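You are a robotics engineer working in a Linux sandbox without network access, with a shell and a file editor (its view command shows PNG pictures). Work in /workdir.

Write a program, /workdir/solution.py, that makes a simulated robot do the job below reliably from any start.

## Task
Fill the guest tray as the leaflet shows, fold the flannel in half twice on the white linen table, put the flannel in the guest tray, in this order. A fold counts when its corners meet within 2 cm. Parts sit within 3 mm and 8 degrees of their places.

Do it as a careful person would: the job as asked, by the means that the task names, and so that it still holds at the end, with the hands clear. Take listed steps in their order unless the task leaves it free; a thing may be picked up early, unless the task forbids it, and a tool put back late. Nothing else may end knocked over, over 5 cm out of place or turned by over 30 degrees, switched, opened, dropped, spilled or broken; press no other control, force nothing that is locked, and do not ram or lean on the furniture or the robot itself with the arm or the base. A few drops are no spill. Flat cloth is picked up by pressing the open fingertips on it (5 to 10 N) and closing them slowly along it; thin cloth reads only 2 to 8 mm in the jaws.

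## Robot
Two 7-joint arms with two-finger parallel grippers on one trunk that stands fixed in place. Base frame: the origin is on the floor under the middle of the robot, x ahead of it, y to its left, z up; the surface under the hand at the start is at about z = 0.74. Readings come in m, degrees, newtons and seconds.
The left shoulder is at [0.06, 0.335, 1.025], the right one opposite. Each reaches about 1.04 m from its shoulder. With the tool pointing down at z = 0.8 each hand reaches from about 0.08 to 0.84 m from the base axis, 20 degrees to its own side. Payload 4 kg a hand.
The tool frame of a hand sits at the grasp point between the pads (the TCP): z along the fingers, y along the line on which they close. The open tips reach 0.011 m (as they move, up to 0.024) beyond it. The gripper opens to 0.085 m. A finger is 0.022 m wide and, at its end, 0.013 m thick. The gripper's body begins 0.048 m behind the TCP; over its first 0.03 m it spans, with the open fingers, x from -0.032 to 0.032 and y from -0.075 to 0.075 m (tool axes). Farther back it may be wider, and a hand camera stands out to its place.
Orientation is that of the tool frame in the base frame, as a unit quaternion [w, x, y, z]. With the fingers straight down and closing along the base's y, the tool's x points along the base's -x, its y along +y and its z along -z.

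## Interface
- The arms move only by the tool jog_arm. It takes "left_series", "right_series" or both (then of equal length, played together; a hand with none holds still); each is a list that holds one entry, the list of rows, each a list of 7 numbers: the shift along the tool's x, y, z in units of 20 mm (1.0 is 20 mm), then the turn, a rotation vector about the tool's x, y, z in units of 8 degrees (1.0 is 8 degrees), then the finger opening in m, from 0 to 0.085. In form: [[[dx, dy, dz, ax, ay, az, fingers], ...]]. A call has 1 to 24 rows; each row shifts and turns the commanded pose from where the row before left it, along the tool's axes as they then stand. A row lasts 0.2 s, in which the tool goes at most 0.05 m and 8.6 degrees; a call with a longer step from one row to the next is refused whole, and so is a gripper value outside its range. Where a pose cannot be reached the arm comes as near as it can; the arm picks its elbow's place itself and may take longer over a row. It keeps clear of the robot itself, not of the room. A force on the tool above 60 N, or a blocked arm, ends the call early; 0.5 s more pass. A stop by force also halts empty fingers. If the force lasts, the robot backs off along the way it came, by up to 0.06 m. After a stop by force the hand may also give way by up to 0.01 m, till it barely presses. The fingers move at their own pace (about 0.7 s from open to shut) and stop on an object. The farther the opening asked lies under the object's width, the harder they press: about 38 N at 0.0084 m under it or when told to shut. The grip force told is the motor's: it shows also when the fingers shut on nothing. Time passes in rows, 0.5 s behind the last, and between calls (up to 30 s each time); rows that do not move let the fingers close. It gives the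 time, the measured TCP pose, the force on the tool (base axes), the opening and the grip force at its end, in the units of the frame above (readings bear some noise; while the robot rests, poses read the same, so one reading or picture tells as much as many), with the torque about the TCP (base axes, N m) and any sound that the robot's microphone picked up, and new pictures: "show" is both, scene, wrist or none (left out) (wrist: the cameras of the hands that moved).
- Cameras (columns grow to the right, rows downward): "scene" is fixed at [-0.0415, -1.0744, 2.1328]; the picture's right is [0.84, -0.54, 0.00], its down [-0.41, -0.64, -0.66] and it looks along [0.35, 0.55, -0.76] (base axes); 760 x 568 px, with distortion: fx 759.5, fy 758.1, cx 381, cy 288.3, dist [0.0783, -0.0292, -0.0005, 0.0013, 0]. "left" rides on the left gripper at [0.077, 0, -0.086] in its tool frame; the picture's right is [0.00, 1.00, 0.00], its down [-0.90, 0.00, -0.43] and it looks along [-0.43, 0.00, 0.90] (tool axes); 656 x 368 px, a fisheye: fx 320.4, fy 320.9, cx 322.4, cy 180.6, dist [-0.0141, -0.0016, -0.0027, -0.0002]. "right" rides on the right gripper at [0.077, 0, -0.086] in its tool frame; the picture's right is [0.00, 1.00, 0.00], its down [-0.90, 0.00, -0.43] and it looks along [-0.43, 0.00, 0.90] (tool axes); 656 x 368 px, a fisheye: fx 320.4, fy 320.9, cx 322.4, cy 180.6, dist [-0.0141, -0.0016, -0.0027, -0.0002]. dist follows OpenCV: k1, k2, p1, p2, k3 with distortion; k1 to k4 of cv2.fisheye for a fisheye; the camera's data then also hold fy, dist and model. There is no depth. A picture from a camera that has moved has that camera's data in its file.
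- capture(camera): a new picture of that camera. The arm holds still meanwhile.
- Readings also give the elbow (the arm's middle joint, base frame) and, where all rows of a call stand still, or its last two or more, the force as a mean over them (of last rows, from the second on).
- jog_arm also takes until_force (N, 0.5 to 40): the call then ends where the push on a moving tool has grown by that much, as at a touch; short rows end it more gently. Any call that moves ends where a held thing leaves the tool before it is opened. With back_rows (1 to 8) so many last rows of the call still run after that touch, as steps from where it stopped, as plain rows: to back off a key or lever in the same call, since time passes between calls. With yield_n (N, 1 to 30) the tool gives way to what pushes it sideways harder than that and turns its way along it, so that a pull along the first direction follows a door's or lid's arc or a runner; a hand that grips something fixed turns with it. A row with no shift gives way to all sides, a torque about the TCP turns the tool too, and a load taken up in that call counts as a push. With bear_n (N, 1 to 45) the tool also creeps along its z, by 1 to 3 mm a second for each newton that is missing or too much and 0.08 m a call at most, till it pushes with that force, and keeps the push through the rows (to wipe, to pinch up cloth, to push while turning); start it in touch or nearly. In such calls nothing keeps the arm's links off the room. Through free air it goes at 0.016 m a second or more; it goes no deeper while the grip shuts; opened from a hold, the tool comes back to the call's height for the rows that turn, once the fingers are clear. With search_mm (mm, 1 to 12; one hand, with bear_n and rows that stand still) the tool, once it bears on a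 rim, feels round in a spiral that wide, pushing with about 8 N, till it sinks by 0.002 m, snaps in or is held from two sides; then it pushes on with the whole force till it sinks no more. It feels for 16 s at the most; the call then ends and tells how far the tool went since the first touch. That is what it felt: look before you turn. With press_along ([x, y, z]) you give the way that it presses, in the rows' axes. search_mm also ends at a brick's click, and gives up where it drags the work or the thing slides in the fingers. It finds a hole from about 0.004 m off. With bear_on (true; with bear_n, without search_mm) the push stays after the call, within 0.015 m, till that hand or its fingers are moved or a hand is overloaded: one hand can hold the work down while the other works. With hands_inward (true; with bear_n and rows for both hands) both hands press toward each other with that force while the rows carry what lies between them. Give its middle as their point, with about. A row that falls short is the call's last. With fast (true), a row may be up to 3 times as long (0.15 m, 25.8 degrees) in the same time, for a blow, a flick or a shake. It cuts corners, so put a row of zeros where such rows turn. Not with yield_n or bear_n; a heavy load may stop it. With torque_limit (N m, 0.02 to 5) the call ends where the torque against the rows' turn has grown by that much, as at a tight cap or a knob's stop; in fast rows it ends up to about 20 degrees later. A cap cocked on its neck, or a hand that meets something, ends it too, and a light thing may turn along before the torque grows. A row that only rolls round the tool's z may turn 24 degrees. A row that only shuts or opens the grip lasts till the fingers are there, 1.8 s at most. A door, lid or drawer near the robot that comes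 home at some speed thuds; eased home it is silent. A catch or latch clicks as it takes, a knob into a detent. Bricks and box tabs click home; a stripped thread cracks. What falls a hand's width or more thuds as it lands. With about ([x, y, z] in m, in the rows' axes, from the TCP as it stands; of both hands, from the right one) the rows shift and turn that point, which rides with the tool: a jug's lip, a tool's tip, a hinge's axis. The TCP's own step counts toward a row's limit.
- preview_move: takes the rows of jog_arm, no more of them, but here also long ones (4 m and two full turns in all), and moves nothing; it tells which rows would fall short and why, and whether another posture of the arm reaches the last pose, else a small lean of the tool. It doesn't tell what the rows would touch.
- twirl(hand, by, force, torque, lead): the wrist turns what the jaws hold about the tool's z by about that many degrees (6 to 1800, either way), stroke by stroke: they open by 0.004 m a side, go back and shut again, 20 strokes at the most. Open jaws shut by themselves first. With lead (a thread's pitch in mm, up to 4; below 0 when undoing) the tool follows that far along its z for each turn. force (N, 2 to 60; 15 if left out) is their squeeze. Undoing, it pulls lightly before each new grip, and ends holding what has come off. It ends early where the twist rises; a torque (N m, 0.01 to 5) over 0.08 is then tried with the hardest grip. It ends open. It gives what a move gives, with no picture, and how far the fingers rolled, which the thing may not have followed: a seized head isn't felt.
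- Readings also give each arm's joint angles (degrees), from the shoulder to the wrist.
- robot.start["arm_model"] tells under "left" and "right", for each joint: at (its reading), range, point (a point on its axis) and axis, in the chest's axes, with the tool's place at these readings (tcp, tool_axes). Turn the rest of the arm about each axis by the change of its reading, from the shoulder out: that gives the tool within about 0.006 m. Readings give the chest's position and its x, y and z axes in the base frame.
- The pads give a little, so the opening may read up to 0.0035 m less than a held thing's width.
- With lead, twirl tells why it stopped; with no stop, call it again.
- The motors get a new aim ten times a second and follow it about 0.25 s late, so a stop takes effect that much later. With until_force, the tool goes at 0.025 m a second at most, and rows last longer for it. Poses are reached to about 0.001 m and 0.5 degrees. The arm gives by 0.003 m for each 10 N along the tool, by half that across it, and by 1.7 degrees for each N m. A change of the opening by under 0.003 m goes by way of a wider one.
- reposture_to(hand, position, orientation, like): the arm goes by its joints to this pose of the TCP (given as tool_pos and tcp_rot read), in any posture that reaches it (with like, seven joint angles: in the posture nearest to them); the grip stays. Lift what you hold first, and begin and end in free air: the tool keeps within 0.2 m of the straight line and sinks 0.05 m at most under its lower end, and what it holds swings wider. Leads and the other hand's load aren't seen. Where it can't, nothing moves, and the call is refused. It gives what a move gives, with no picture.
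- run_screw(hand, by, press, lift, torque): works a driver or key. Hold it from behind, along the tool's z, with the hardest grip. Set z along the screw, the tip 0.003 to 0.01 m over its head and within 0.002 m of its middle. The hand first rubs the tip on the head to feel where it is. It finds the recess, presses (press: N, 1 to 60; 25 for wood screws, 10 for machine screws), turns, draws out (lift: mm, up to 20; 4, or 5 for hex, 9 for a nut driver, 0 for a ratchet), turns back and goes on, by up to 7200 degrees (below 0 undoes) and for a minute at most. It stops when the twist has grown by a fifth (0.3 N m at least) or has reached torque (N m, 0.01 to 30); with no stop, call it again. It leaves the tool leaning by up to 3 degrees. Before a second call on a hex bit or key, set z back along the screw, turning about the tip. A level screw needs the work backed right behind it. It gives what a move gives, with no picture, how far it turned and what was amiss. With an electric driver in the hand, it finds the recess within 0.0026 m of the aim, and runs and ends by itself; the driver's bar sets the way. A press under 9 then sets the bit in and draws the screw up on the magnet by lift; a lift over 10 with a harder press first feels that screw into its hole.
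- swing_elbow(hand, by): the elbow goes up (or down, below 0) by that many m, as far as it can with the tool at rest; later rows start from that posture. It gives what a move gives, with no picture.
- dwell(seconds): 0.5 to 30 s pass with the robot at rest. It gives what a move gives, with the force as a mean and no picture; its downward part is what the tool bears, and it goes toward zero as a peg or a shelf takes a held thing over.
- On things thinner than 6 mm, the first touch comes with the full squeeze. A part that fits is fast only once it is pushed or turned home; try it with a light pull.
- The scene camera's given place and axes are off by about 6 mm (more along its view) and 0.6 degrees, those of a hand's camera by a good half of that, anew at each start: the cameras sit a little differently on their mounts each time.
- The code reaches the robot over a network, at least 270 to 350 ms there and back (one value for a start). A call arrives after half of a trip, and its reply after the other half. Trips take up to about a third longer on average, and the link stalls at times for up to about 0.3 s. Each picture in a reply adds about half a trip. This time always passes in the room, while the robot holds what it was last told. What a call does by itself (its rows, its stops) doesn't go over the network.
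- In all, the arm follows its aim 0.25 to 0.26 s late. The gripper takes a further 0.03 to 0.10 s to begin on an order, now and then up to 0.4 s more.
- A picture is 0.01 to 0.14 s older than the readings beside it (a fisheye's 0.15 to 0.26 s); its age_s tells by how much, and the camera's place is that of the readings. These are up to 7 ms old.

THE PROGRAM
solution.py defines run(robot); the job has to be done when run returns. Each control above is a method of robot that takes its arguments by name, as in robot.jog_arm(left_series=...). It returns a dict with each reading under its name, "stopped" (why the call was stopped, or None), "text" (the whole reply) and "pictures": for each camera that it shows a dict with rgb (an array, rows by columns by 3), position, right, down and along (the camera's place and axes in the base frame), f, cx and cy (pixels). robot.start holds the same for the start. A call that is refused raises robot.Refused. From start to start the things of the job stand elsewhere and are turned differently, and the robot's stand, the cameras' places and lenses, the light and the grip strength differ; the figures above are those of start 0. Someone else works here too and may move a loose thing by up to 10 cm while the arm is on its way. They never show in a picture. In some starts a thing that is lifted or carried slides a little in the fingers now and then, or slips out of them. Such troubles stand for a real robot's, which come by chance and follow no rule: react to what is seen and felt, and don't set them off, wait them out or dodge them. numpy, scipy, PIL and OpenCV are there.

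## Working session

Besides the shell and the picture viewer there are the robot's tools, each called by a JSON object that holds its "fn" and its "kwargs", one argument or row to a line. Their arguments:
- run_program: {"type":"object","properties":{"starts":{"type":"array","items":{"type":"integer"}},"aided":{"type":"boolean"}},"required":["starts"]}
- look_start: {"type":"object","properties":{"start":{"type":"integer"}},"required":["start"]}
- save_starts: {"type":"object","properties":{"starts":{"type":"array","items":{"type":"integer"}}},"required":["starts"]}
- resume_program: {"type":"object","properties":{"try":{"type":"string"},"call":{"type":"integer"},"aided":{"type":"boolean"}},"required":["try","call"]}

Start 0 reads:
t: 0.0
left_tool_pos: [0.5204, 0.156, 0.9846]
left_tcp_rot: [0.0, -0.001, 1.0, 0.0]
left_contact_force: [0.0, 0.1, 0.5]
left_wrist_torque: [-0.03, -0.02, -0.01]
left_finger_gap: 0.0855
left_gripper_force: 0.0
left_joint angles: [3.1, 30.8, -28.8, 80.7, 15.0, 72.3, 147.0]
left_elbow: [0.2728, 0.3262, 1.3895]
right_tool_pos: [0.4599, -0.2897, 1.0681]
right_tcp_rot: [0.0, 0.0, 1.0, 0.0]
right_contact_force: [0.3, -0.1, -0.1]
right_wrist_torque: [0.02, 0.02, 0.01]
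right_finger_gap: 0.0853
right_gripper_force: 0.1
right_joint angles: [-42.8, 33.4, -82.5, 86.3, 33.1, 89.0, 141.1]
right_elbow: [0.2192, -0.4903, 1.3785]
chest position: [-0.0, 0.0001, 1.0249]
chest axes: [[1.0, 0.0004, 0.0], [-0.0004, 1.0, 0.0], [0.0, 0.0, 1.0]]
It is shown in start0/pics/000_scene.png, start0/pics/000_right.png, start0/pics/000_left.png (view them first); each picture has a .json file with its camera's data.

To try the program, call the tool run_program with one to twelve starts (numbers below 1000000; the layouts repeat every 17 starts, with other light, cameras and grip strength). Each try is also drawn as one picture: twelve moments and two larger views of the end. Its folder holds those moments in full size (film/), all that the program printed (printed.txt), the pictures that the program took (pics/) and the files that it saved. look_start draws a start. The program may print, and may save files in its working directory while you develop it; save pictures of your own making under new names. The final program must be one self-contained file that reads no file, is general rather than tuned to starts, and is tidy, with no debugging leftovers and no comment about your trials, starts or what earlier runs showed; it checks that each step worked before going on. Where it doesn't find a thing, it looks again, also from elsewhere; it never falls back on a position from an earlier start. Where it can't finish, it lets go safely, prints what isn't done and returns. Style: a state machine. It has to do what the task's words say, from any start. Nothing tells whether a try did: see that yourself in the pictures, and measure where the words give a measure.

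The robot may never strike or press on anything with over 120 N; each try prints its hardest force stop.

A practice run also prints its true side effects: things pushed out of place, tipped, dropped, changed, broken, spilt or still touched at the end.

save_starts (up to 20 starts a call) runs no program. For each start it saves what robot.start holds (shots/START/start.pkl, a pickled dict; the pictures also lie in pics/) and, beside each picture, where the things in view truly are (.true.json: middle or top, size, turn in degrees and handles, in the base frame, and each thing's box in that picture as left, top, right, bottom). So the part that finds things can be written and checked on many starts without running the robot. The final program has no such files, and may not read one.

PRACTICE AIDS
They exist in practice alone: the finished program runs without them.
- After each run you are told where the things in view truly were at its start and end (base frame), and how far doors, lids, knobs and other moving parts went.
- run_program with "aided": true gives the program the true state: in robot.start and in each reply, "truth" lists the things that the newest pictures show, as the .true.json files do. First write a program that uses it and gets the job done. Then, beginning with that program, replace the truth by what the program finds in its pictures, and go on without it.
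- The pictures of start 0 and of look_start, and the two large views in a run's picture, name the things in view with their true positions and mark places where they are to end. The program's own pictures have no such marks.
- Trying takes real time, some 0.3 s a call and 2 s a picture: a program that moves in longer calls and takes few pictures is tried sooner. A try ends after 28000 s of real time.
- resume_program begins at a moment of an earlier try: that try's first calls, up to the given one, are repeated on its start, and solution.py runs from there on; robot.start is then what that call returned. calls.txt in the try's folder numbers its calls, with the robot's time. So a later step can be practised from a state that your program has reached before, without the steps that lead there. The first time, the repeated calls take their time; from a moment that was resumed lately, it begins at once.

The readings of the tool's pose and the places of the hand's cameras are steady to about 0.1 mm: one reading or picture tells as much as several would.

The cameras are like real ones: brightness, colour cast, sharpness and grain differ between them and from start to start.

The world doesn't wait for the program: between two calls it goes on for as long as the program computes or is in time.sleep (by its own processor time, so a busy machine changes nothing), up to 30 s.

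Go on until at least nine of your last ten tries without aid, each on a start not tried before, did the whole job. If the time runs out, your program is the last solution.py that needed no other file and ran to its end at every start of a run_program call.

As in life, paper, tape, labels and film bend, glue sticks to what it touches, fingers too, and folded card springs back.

```bash
cd /workdir; ls -laR . | head -50; cat start0/pics/*.json; nproc; free -g; python3 -c "import cv2, scipy, numpy; print(cv2.__version__, scipy.__version__, numpy.__version__)"
```

```text
.:
total 16
drwxr-xr-x  4 agent agent 4096 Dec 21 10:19 .
drwxr-xr-x 22 root  root  4096 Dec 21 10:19 ..
drwxr-xr-x  2 agent agent 4096 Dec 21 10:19 pics
drwxr-xr-x  3 agent agent 4096 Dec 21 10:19 start0

./pics:
total 8
drwxr-xr-x 2 agent agent 4096 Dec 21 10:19 .
drwxr-xr-x 4 agent agent 4096 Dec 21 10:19 ..

./start0:
total 12
drwxr-xr-x 3 agent agent 4096 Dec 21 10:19 .
drwxr-xr-x 4 agent agent 4096 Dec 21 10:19 ..
drwxr-xr-x 2 agent agent 4096 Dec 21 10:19 pics

./start0/pics:
total 1160
drwxr-xr-x 2 agent agent   4096 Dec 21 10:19 .
drwxr-xr-x 3 agent agent   4096 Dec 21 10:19 ..
-rw-r--r-- 1 agent agent    274 Jan  1  1970 000_left.json
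-rw-r--r-- 1 agent agent 302648 Jan  1  1970 000_left.png
-rw-r--r-- 1 agent agent    274 Jan  1  1970 000_right.json
-rw-r--r-- 1 agent agent 312473 Jan  1  1970 000_right.png
-rw-r--r-- 1 agent agent    275 Jan  1  1970 000_scene.json
-rw-r--r-- 1 agent agent 545085 Jan  1  1970 000_scene.png
{"position": [0.4455, 0.1554, 1.071], "right": [-0.0023, 1.0, -0.0007], "down": [0.9025, 0.0023, 0.4307], "along": [0.4307, 0.0004, -0.9025], "f": 320.4, "cx": 322.4, "cy": 180.6, "fy": 320.9, "dist": [-0.0141, -0.0016, -0.0027, -0.0002], "model": "fisheye", "age_s": 0.171}{"position": [0.3843, -0.29, 1.1543], "right": [-0.0016, 1.0, -0.0005], "down": [0.9021, 0.0018, 0.4316], "along": [0.4316, 0.0003, -0.9021], "f": 320.4, "cx": 322.4, "cy": 180.6, "fy": 320.9, "dist": [-0.0141, -0.0016, -0.0027, -0.0002], "model": "fisheye", "age_s": 0.237}{"position": [-0.0415, -1.0744, 2.1328], "right": [0.8404, -0.542, 0.0], "down": [-0.4096, -0.635, -0.655], "along": [0.355, 0.5505, -0.7556], "f": 759.5, "cx": 381.0, "cy": 288.3, "fy": 758.1, "dist": [0.0783, -0.0292, -0.0005, 0.0013, 0], "model": "radial", "age_s": 0.105}2
               total        used        free      shared  buff/cache   available
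Mem:               3           0           3           0           0           3
Swap:              0           0           0
4.12.0 1.16.1 2.3.5
```

View /workdir/start0/pics/000_scene.png

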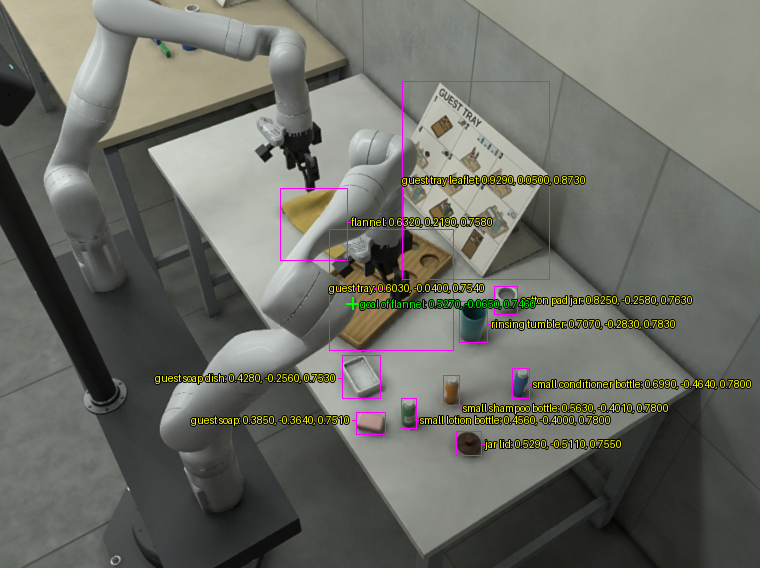

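View /workdir/start0/pics/000_right.png

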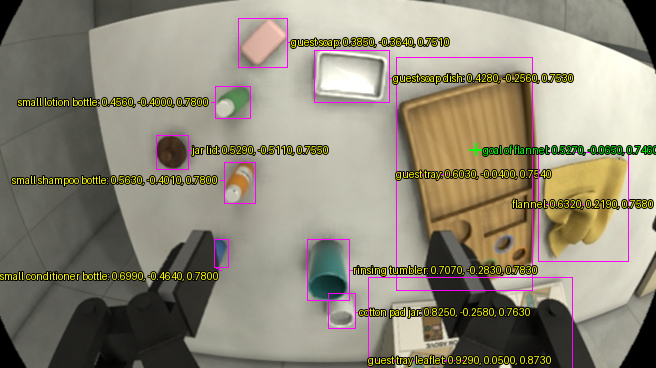

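View /workdir/start0/pics/000_left.png

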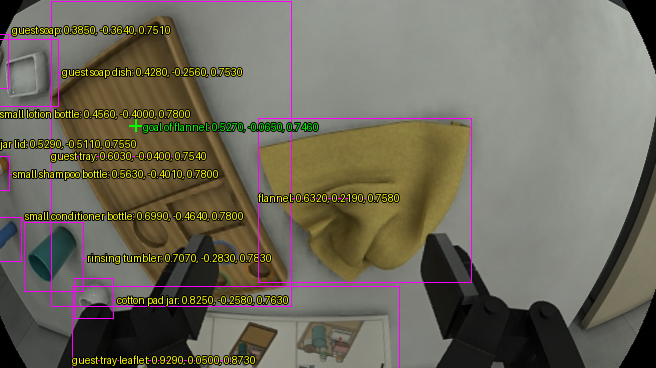

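{"fn": "save_starts", "kwargs": {
  "starts": [0,1,2,3,4,5,6,7,8,9,10,11,12,13,14,15,16]
}}

```text
shots/0: start.pkl, pics/000_scene.true.json, pics/000_right.true.json, pics/000_left.true.json
shots/1: start.pkl, pics/000_scene.true.json, pics/000_right.true.json, pics/000_left.true.json
shots/2: start.pkl, pics/000_scene.true.json, pics/000_right.true.json, pics/000_left.true.json
shots/3: start.pkl, pics/000_scene.true.json, pics/000_right.true.json, pics/000_left.true.json
shots/4: start.pkl, pics/000_scene.true.json, pics/000_right.true.json, pics/000_left.true.json
shots/5: start.pkl, pics/000_scene.true.json, pics/000_right.true.json, pics/000_left.true.json
shots/6: start.pkl, pics/000_scene.true.json, pics/000_right.true.json, pics/000_left.true.json
shots/7: start.pkl, pics/000_scene.true.json, pics/000_right.true.json, pics/000_left.true.json
shots/8: start.pkl, pics/000_scene.true.json, pics/000_right.true.json, pics/000_left.true.json
shots/9: start.pkl, pics/000_scene.true.json, pics/000_right.true.json, pics/000_left.true.json
shots/10: start.pkl, pics/000_scene.true.json, pics/000_right.true.json, pics/000_left.true.json
shots/11: start.pkl, pics/000_scene.true.json, pics/000_right.true.json, pics/000_left.true.json
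shots/12: start.pkl, pics/000_scene.true.json, pics/000_right.true.json, pics/000_left.true.json
shots/13: start.pkl, pics/000_scene.true.json, pics/000_right.true.json, pics/000_left.true.json
shots/14: start.pkl, pics/000_scene.true.json, pics/000_right.true.json, pics/000_left.true.json
shots/15: start.pkl, pics/000_scene.true.json, pics/000_right.true.json, pics/000_left.true.json
shots/16: start.pkl, pics/000_scene.true.json, pics/000_right.true.json, pics/000_left.true.json
```

```bash
cd /workdir; ls shots/0 shots/0/pics; cat shots/0/pics/000_scene.true.json; echo; python3 -c "
import pickle
s=pickle.load(open('shots/0/start.pkl','rb'))
for k,v in s.items():
    if k=='pictures':
        for c,p in v.items(): print(c,{a:(b if a!='rgb' else b.shape) for a,b in p.items()})
    else: print(k,repr(v))
"
```

```text
shots/0:
pics
start.pkl

shots/0/pics:
000_left.json
000_left.png
000_left.true.json
000_right.json
000_right.png
000_right.true.json
000_scene.json
000_scene.png
000_scene.true.json
{"time_s": 0.0, "things": [{"name": "guest tray", "centre": [0.603, -0.04, 0.754], "size": [0.2, 0.36, 0.028], "yaw": -71.0, "tilt": 0, "foot_top_z": [0.74, 0.768], "box": [329, 229, 453, 350]}, {"name": "guest soap dish", "centre": [0.428, -0.256, 0.753], "size": [0.086, 0.056, 0.026], "yaw": -95.0, "tilt": 0, "foot_top_z": [0.74, 0.766], "box": [342, 355, 380, 398]}, {"name": "guest soap", "centre": [0.385, -0.364, 0.751], "size": [0.056, 0.036, 0.022], "yaw": -47.0, "tilt": 0, "foot_top_z": [0.74, 0.762], "box": [356, 412, 385, 434]}, {"name": "rinsing tumbler", "centre": [0.707, -0.283, 0.783], "size": [0.057, 0.056, 0.085], "yaw": -47.0, "tilt": 0, "foot_top_z": [0.74, 0.825], "box": [459, 301, 487, 342]}, {"name": "cotton pad jar", "centre": [0.825, -0.258, 0.763], "size":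 [0.048, 0.048, 0.046], "yaw": 97.0, "tilt": 0, "foot_top_z": [0.74, 0.786], "box": [494, 286, 517, 314]}, {"name": "jar lid", "centre": [0.529, -0.511, 0.755], "size": [0.05, 0.05, 0.03], "yaw": -13.0, "tilt": 0, "foot_top_z": [0.74, 0.77], "box": [456, 431, 481, 455]}, {"name": "small shampoo bottle", "centre": [0.563, -0.401, 0.78], "size": [0.028, 0.028, 0.08], "yaw": -155.0, "tilt": 0, "foot_top_z": [0.74, 0.82], "box": [443, 375, 459, 405]}, {"name": "small conditioner bottle", "centre": [0.699, -0.464, 0.78], "size": [0.028, 0.028, 0.08], "yaw": 71.0, "tilt": 0, "foot_top_z": [0.74, 0.82], "box": [512, 368, 529, 398]}, {"name": "small lotion bottle", "centre": [0.456, -0.4, 0.78], "size": [0.028, 0.028, 0.08], "yaw": 4.0, "tilt": 0, "foot_top_z": [0.74, 0.82], "box": [401, 398, 416, 428]}, {"name": "flannel", "centre": [0.632, 0.219, 0.758], "corners": [[0.527, 0.318, 0.76], [0.559, 0.087, 0.743], [0.753, 0.196, 0.749], [0.641, 0.295, 0.769]], "top_z": 0.796, "box": [280, 188, 347, 260]}, {"name": "white linen table", "top": [0.685, 0.05, 0.74], "size": [1.38, 0.7], "yaw": 90.0}, {"name": "guest tray", "top": [0.527, -0.065, 0.746], "size": [0.188, 0.186], "yaw": -71.0}, {"name": "guest tray leaflet", "centre": [0.929, 0.05, 0.873], "size": [0.42, 0.193, 0.265], "yaw": -90.0, "tilt": 0, "foot_top_z": [0.74, 1.005], "box": [402, 81, 549, 279]}]}
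stopped None
text 't: 0.0\nleft_tool_pos: [0.5204, 0.156, 0.9846]\nleft_tcp_rot: [0.0, -0.001, 1.0, 0.0]\nleft_contact_force: [0.0, 0.1, 0.5]\nleft_wrist_torque: [-0.03, -0.02, -0.01]\nleft_finger_gap: 0.0855\nleft_gripper_force: 0.0\nleft_joint angles: [3.1, 30.8, -28.8, 80.7, 15.0, 72.3, 147.0]\nleft_elbow: [0.2728, 0.3262, 1.3895]\nright_tool_pos: [0.4599, -0.2897, 1.0681]\nright_tcp_rot: [0.0, 0.0, 1.0, 0.0]\nright_contact_force: [0.3, -0.1, -0.1]\nright_wrist_torque: [0.02, 0.02, 0.01]\nright_finger_gap: 0.0853\nright_gripper_force: 0.1\nright_joint angles: [-42.8, 33.4, -82.5, 86.3, 33.1, 89.0, 141.1]\nright_elbow: [0.2192, -0.4903, 1.3785]\nchest position: [-0.0, 0.0001, 1.0249]\nchest axes: [[1.0, 0.0004, 0.0], [-0.0004, 1.0, 0.0], [0.0, 0.0, 1.0]]'
t 0.0
left_tool_pos [0.5204, 0.156, 0.9846]
left_tcp_rot [0.0, -0.001, 1.0, 0.0]
left_contact_force [0.0, 0.1, 0.5]
left_wrist_torque [-0.03, -0.02, -0.01]
left_finger_gap 0.0855
left_gripper_force 0.0
left_joint angles [3.1, 30.8, -28.8, 80.7, 15.0, 72.3, 147.0]
left_elbow [0.2728, 0.3262, 1.3895]
right_tool_pos [0.4599, -0.2897, 1.0681]
right_tcp_rot [0.0, 0.0, 1.0, 0.0]
right_contact_force [0.3, -0.1, -0.1]
right_wrist_torque [0.02, 0.02, 0.01]
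right_finger_gap 0.0853
right_gripper_force 0.1
right_joint angles [-42.8, 33.4, -82.5, 86.3, 33.1, 89.0, 141.1]
right_elbow [0.2192, -0.4903, 1.3785]
chest position [-0.0, 0.0001, 1.0249]
chest axes [[1.0, 0.0004, 0.0], [-0.0004, 1.0, 0.0], [0.0, 0.0, 1.0]]
scene {'position': array([-0.0415, -1.0744,  2.1328]), 'right': array([ 0.8404, -0.542 ,  0.    ]), 'down': array([-0.4096, -0.635 , -0.655 ]), 'along': array([ 0.355 ,  0.5505, -0.7556]), 'f': 759.5, 'cx': 381.0, 'cy': 288.3, 'fy': 758.1, 'dist': array([ 0.0783, -0.0292, -0.0005,  0.0013,  0.    ]), 'model': 'radial', 'age_s': 0.105, 'rgb': (568, 760, 3)}
right {'position': array([ 0.3843, -0.29  ,  1.1543]), 'right': array([-1.6e-03,  1.0e+00, -5.0e-04]), 'down': array([0.9021, 0.0018, 0.4316]), 'along': array([ 4.316e-01,  3.000e-04, -9.021e-01]), 'f': 320.4, 'cx': 322.4, 'cy': 180.6, 'fy': 320.9, 'dist': array([-0.0141, -0.0016, -0.0027, -0.0002]), 'model': 'fisheye', 'age_s': 0.237, 'rgb': (368, 656, 3)}
left {'position': array([0.4455, 0.1554, 1.071 ]), 'right': array([-2.3e-03,  1.0e+00, -7.0e-04]), 'down': array([0.9025, 0.0023, 0.4307]), 'along': array([ 4.307e-01,  4.000e-04, -9.025e-01]), 'f': 320.4, 'cx': 322.4, 'cy': 180.6, 'fy': 320.9, 'dist': array([-0.0141, -0.0016, -0.0027, -0.0002]), 'model': 'fisheye', 'age_s': 0.171, 'rgb': (368, 656, 3)}
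arm_model {'left': {'at': [3.08, 30.76, -28.78, 80.74, 14.98, 72.3, 146.97], 'range': [[-175.0, 175.0], [-126.0, 126.0], [-175.0, 175.0], [2.0, 145.0], [-175.0, 175.0], [-117.0, 117.0], [-175.0, 175.0]], 'point': [[0.06, 0.33, -0.1284], [0.0603, 0.3354, 0.0], [0.1681, 0.3359, 0.1808], [0.2726, 0.3247, 0.3631], [0.4362, 0.2111, 0.3013], [0.5207, 0.156, 0.2691], [0.5206, 0.1559, 0.1016]], 'axis': [[0.0, 0.0, -1.0], [0.0538, 0.9986, 0.0], [0.5107, -0.0275, 0.8593], [0.4603, 0.8529, -0.2463], [0.7989, -0.5189, -0.3041], [0.5447, 0.8386, 0.0], [0.0, 0.0, -1.0]], 'slides': [False, False, False, False, False, False, False], 'tcp': [0.5206, 0.1559, -0.0404], 'tool_axes': [[-1.0, -0.0005, 0.0001], [-0.0005, 1.0, 0.0], [0.0, 0.0, -1.0]]}, 'right': {'at': [-42.8, 33.41, -82.55, 86.31, 33.12, 88.95, 141.05], 'range': [[-175.0, 175.0], [-126.0, 126.0], [-175.0, 175.0], [2.0, 145.0], [-175.0, 175.0], [-117.0, 117.0], [-175.0, 175.0]], 'point': [[0.06, -0.33, -0.1284], [0.0564, -0.3339, 0.0], [0.137, -0.4173, 0.1756], [0.2187, -0.4919, 0.3547], [0.3775, -0.3567, 0.3545], [0.4597, -0.2899, 0.3527], [0.4598, -0.2898, 0.1852]], 'axis': [[0.0, 0.0, 1.0], [0.6794, 0.7337, 0.0], [-0.404, 0.3741, -0.8347], [-0.5192, 0.6575, 0.546], [-0.7776, -0.6285, 0.0176], [-0.6286, 0.7777, -0.0005], [-0.0009, -0.0001, 1.0]], 'slides': [False, False, False, False, False, False, False], 'tcp': [0.4599, -0.2898, 0.0432], 'tool_axes': [[-1.0, -0.0001, -0.0009], [-0.0001, 1.0, 0.0001], [0.0009, 0.0001, -1.0]]}}
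```

```bash
cd /workdir; mkdir -p tmp; python3 -c "
import cv2,numpy as np
for c,n in (('scene',3),('right',3),('left',3)):
    ims=[cv2.imread(f'shots/{i}/pics/000_{c}.png') for i in range(17)]
    h,w=ims[0].shape[:2]
    ims=[cv2.resize(i,(w,h)) for i in ims]+[np.zeros_like(ims[0])]
    for j,i in enumerate(ims): cv2.putText(i,str(j),(10,30),0,1,(0,0,255),2)
    rows=[np.hstack(ims[k*n:(k+1)*n]) for k in range(6)]
    cv2.imwrite(f'tmp/m_{c}_a.png',np.vstack(rows[:3])); cv2.imwrite(f'tmp/m_{c}_b.png',np.vstack(rows[3:]))
"
```

```text
(no output)
```

View /workdir/tmp/m_scene_a.png

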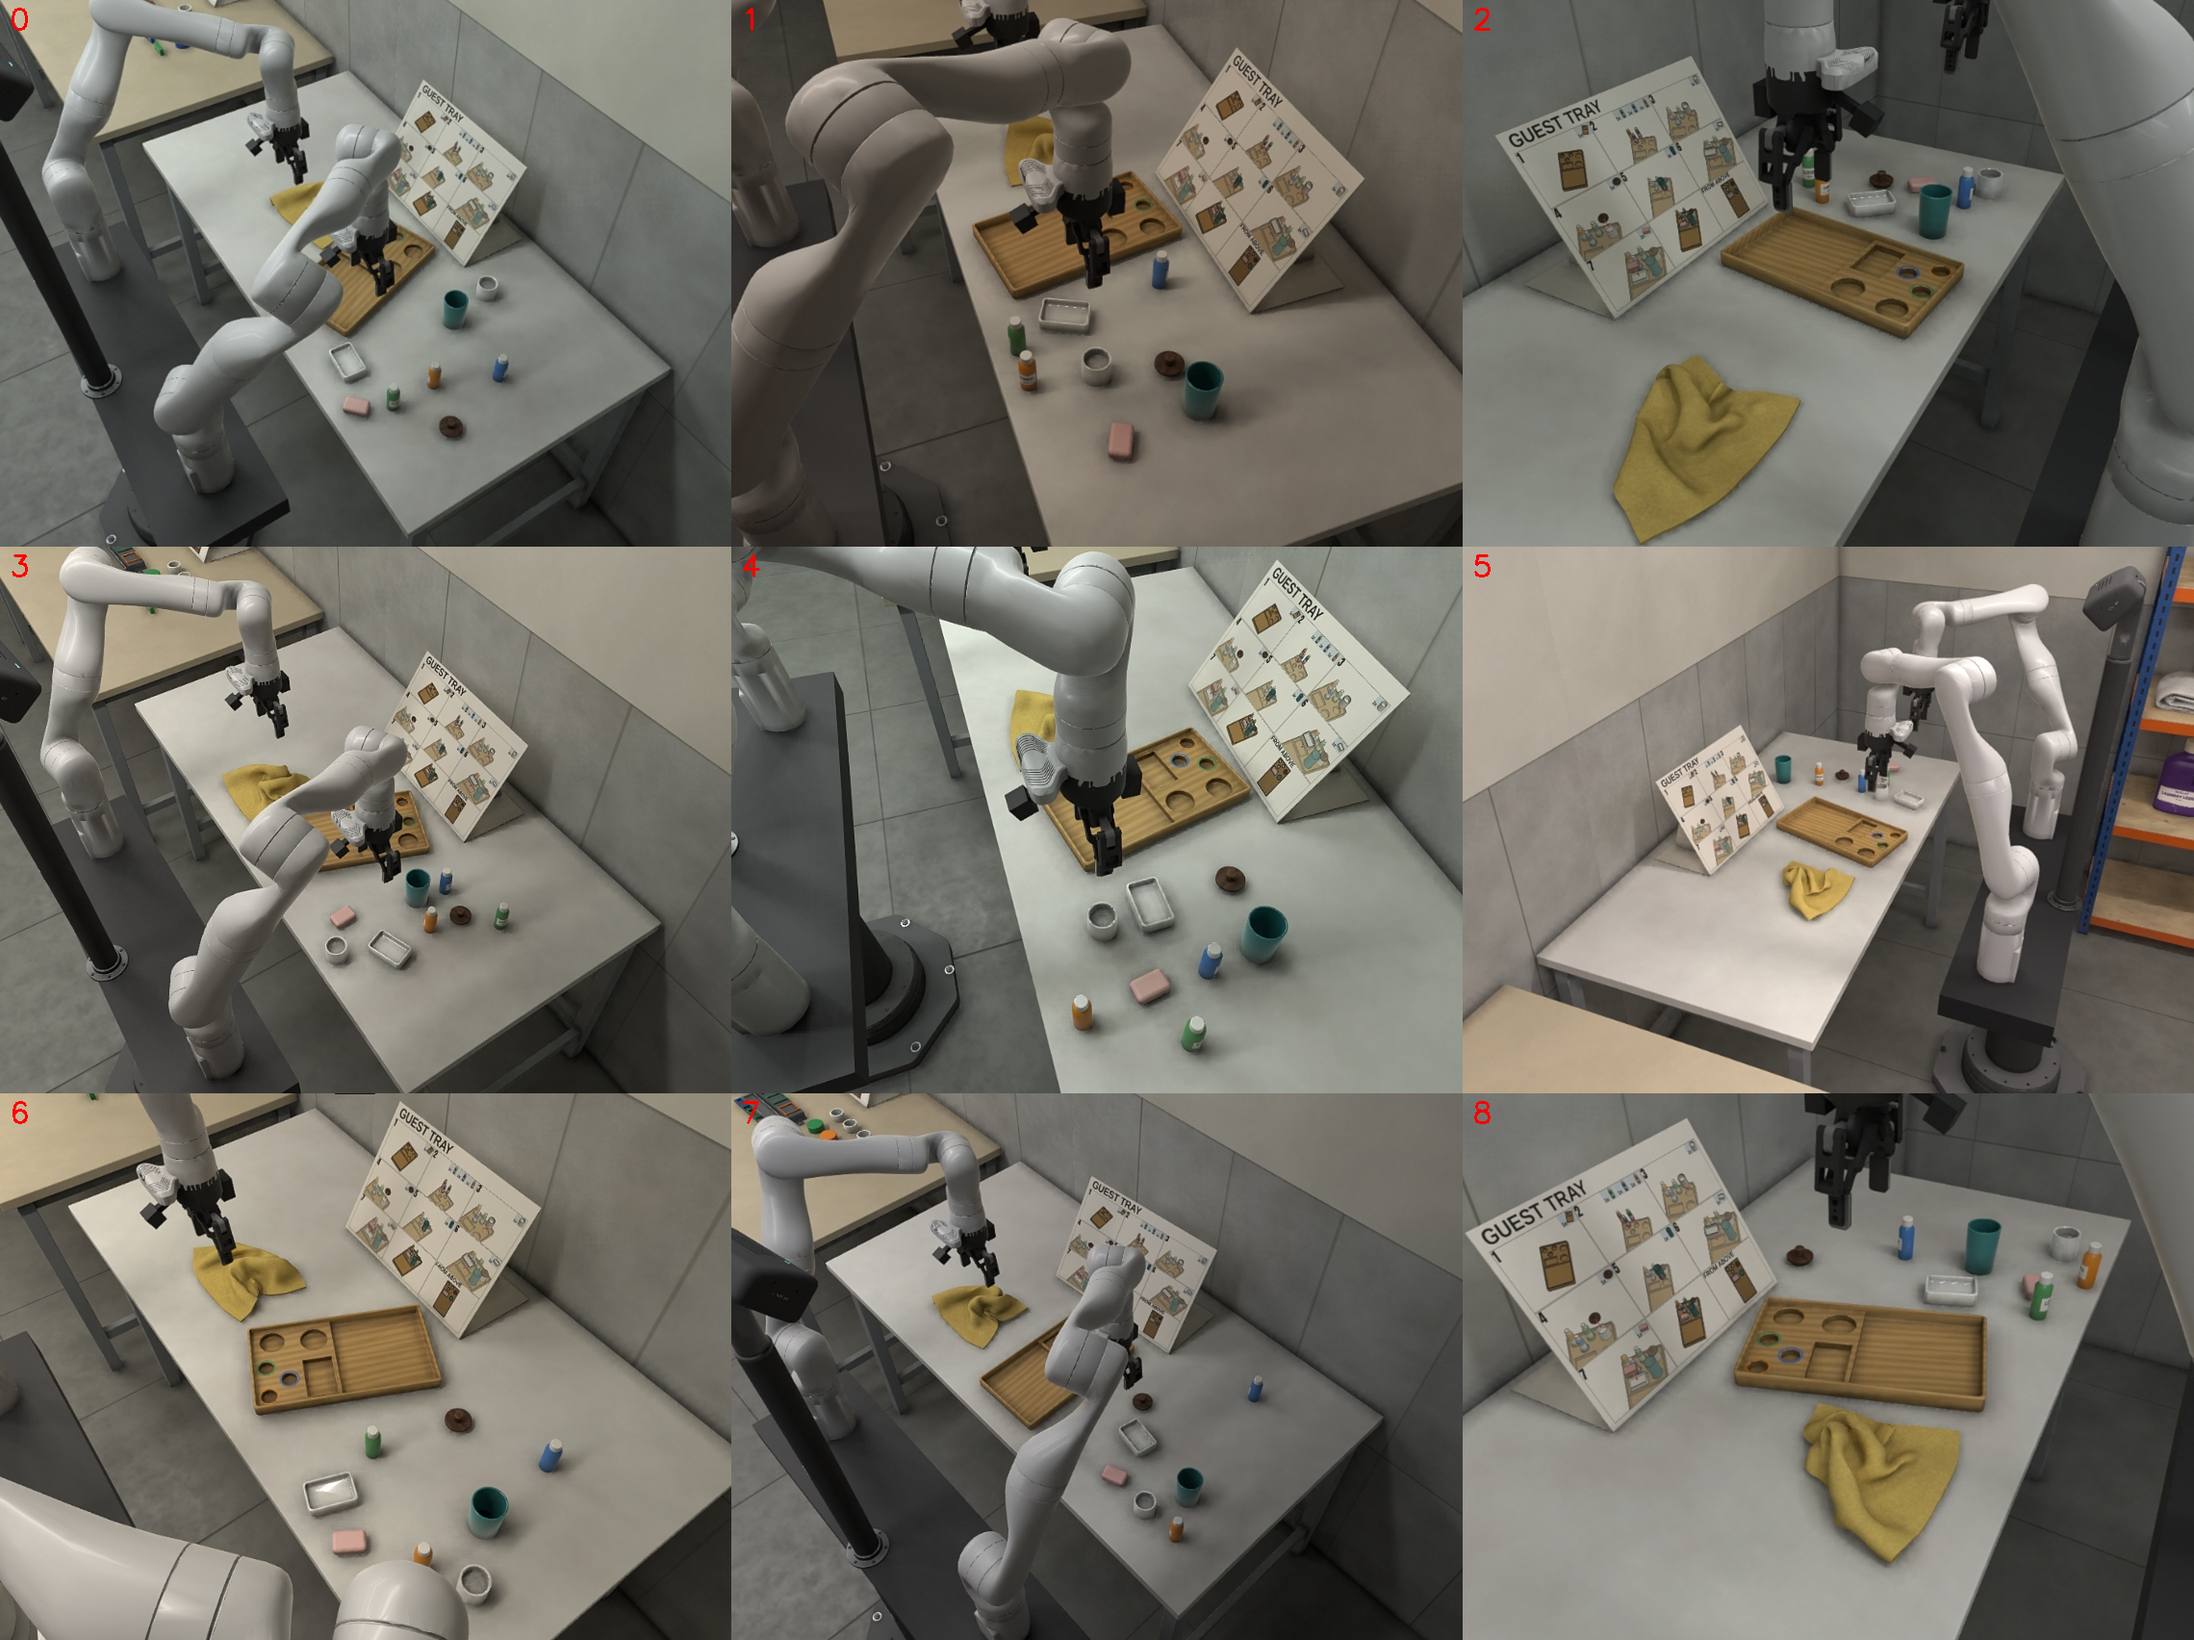

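View /workdir/tmp/m_scene_b.png

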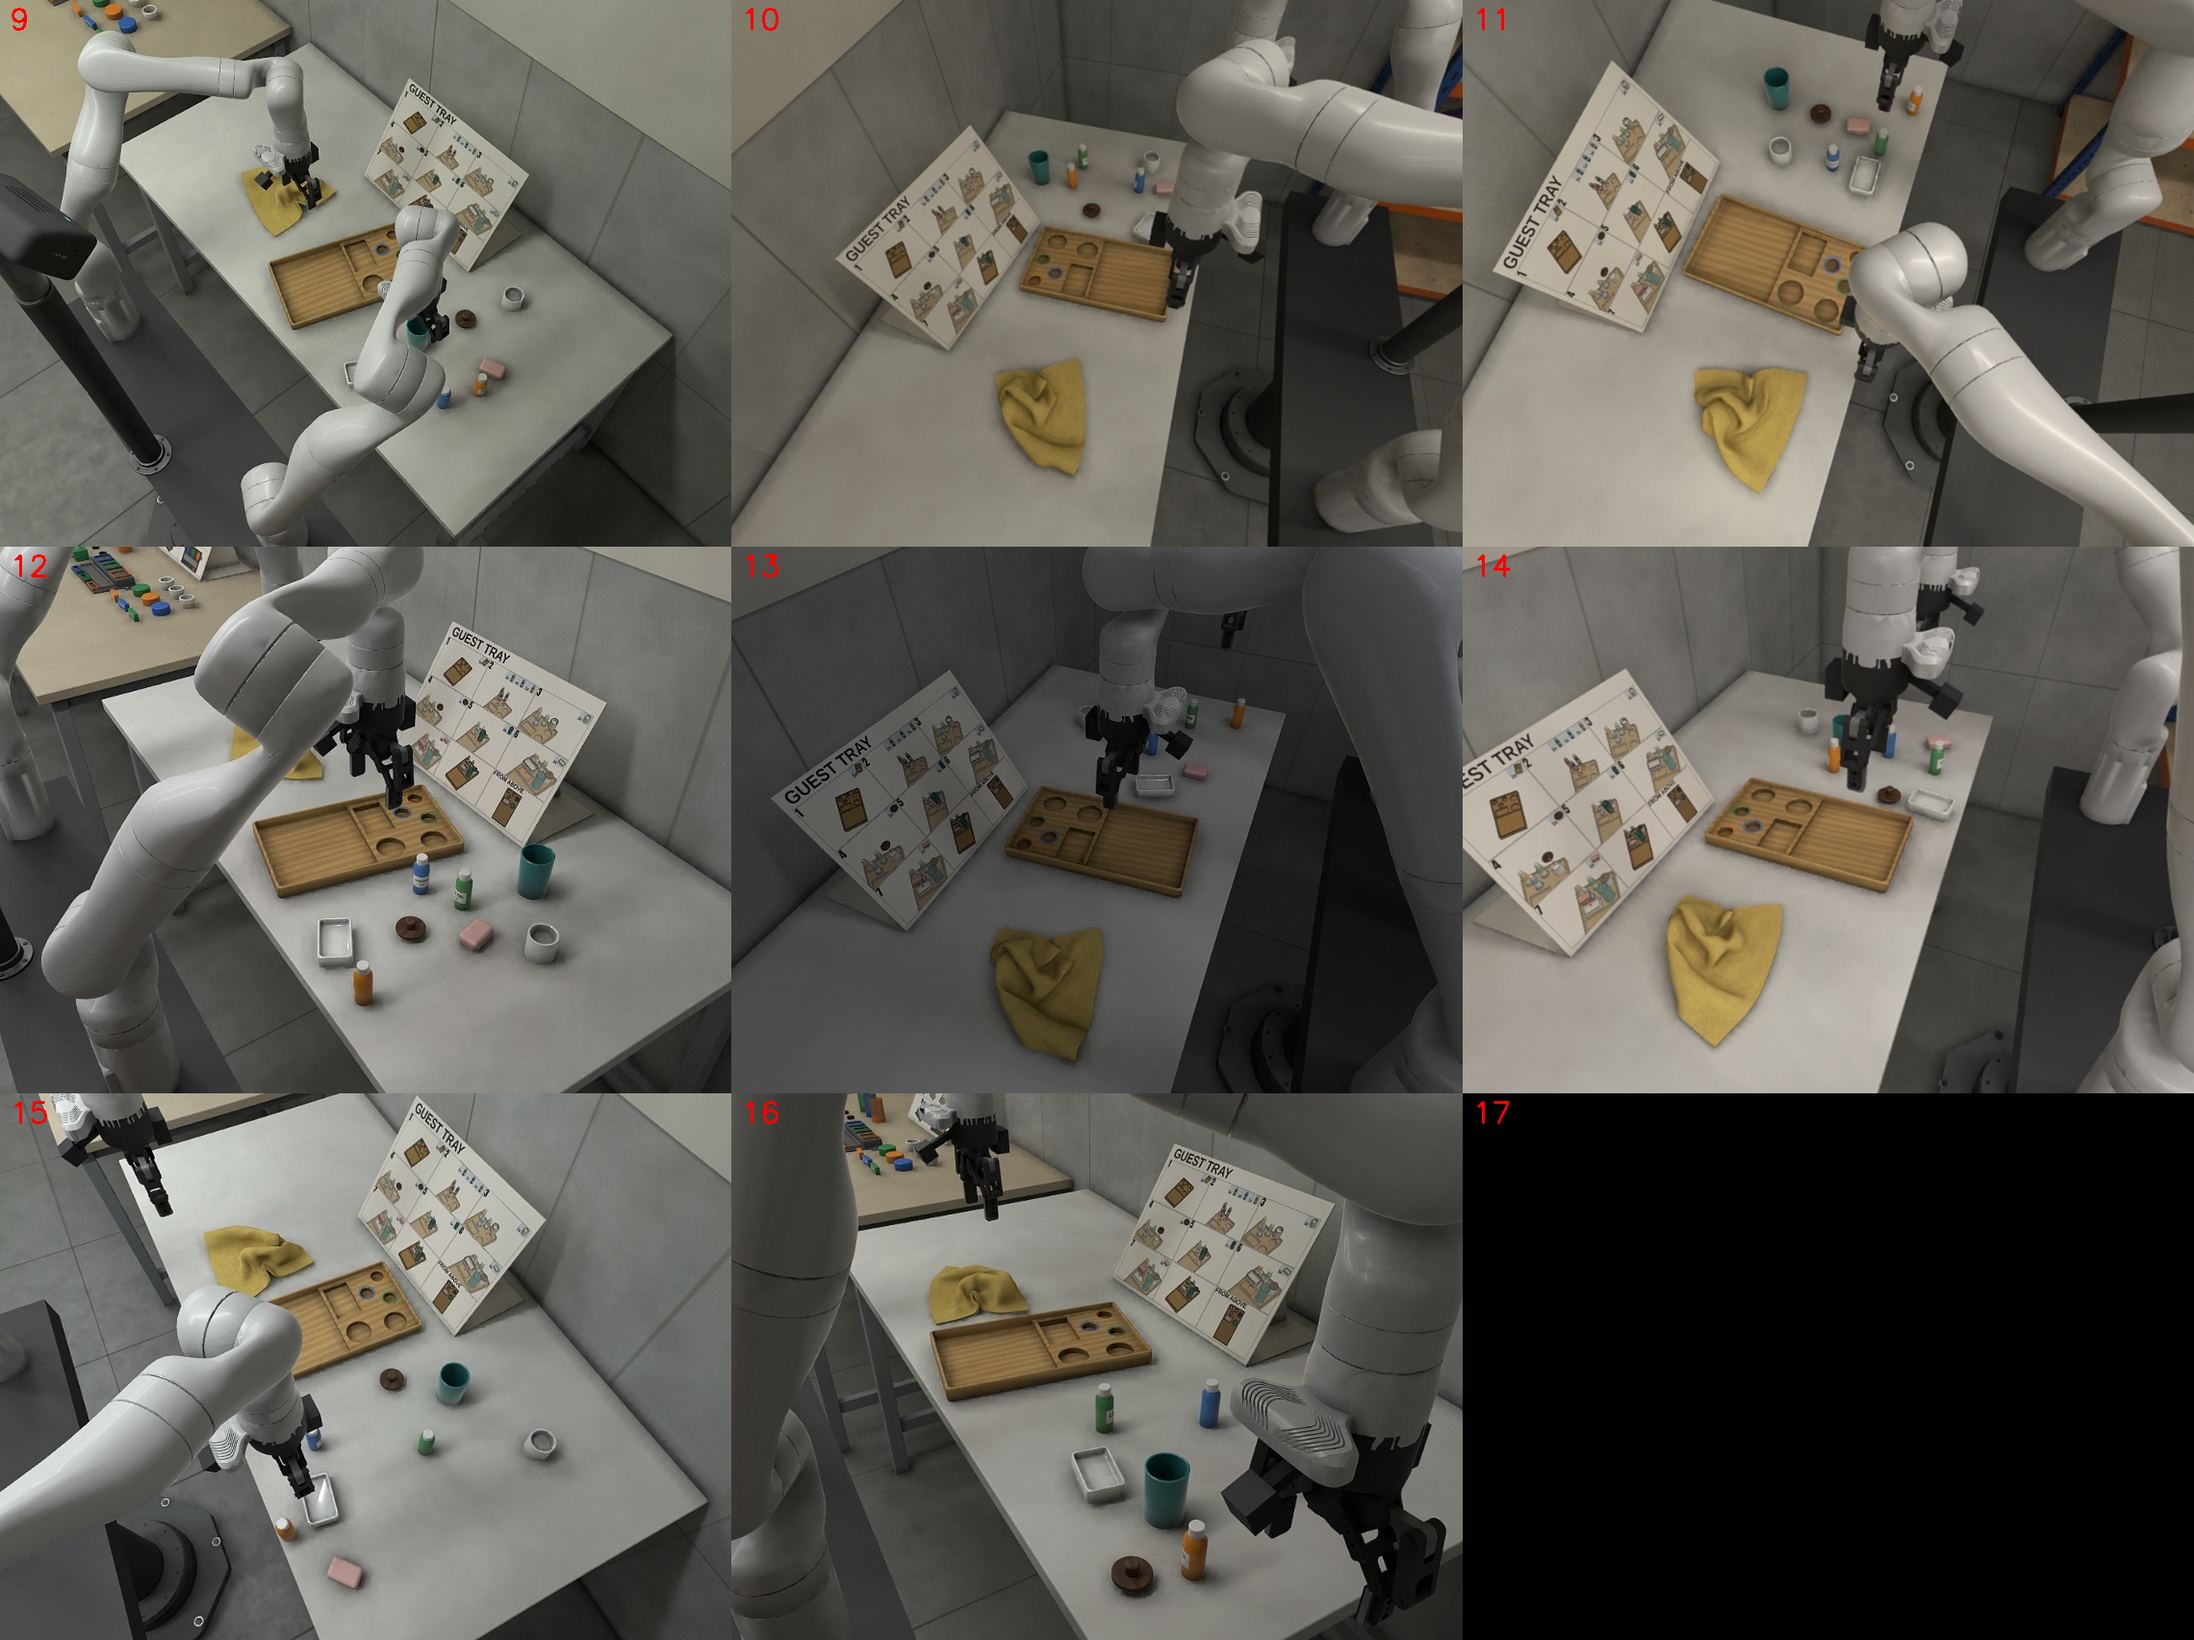

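```bash
cd /workdir; python3 -c "
import json,pickle,numpy as np
for i in range(17):
    T={}
    for c in ('scene','left','right'):
        for t in json.load(open(f'shots/{i}/pics/000_{c}.true.json'))['things']:
            T[t['name']+('_top' if 'top' in t else '')]=t
    s=pickle.load(open(f'shots/{i}/start.pkl','rb'))
    print(i,'table',T['white linen table_top']['top'],T['white linen table_top']['yaw'],'leaf',T['guest tray leaflet']['centre'],T['guest tray leaflet']['yaw'],'tray',T['guest tray']['centre'][:2],T['guest tray']['yaw'],'chest',s['chest position'], 'L',s['left_tool_pos'],'R',s['right_tool_pos'])
    print('    fl',T['flannel']['corners'],T['flannel']['top_z'])
    print('    ',' '.join('%s(%.2f,%.2f,%d)'%(k.split()[-2][:4]+k.split()[-1][:3],*v['centre'][:2],v['yaw']) for k,v in T.items() if 'centre' in v and 'tray' not in k and k!='flannel'))
    p=s['pictures']
    print('     cam',p['scene']['position'],p['scene']['f'],p['scene']['rgb'].shape,[ (p[h]['f'],p[h]['rgb'].shape,p[h]['model']) for h in ('left','right')])
"
```

```text
0 table [0.685, 0.05, 0.74] 90.0 leaf [0.929, 0.05, 0.873] -90.0 tray [0.603, -0.04] -71.0 chest [-0.0, 0.0001, 1.0249] L [0.5204, 0.156, 0.9846] R [0.4599, -0.2897, 1.0681]
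    fl [[0.527, 0.318, 0.76], [0.559, 0.087, 0.743], [0.753, 0.196, 0.749], [0.641, 0.295, 0.769]] 0.796
     soapdis(0.43,-0.26,-95) guessoa(0.39,-0.36,-47) rinstum(0.71,-0.28,-47) padjar(0.82,-0.26,97) jarlid(0.53,-0.51,-13) shambot(0.56,-0.40,-155) condbot(0.70,-0.46,71) lotibot(0.46,-0.40,4)
     cam [-0.0415 -1.0744  2.1328] 759.5 (568, 760, 3) [(320.4, (368, 656, 3), 'fisheye'), (320.4, (368, 656, 3), 'fisheye')]Traceback (most recent call last):
  File "<string>", line 9, in <module>
    print(i,'table',T['white linen table_top']['top'],T['white linen table_top']['yaw'],'leaf',T['guest tray leaflet']['centre'],T['guest tray leaflet']['yaw'],'tray',T['guest tray']['centre'][:2],T['guest tray']['yaw'],'chest',s['chest position'], 'L',s['left_tool_pos'],'R',s['right_tool_pos'])
                                                                                               ~^^^^^^^^^^^^^^^^^^^^^^
KeyError: 'guest tray leaflet'
```

{"fn": "look_start", "kwargs": {
  "start": 8
}}

```text
t: 0.0
left_tool_pos: [0.5424, 0.0316, 1.0834]
left_tcp_rot: [0.0, 0.0, 1.0, 0.0]
left_contact_force: [0.3, 0.3, -0.8]
left_wrist_torque: [-0.02, 0.02, 0.04]
left_finger_gap: 0.0852
left_gripper_force: 0.1
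left_joint angles: [24.7, 38.5, -17.8, 46.1, 11.0, 96.6, 142.5]
left_elbow: [0.3, 0.2265, 1.3559]
right_tool_pos: [0.2888, -0.7467, 0.9798]
right_tcp_rot: [0.0, 0.0, 1.0, 0.0]
right_contact_force: [0.7, 0.3, 0.2]
right_wrist_torque: [0.0, -0.01, -0.01]
right_finger_gap: 0.0851
right_gripper_force: 0.1
right_joint angles: [-44.5, 26.7, 25.9, 86.3, -12.1, 69.7, -107.8]
right_elbow: [0.194, -0.4695, 1.4008]
chest position: [0.0001, -0.0001, 1.0249]
chest axes: [[1.0, 0.0004, 0.0], [-0.0004, 1.0, 0.0], [0.0, 0.0, 1.0]]
pictures: runs/002_start8/pics/000_scene.png, runs/002_start8/pics/000_right.png, runs/002_start8/pics/000_left.png
```

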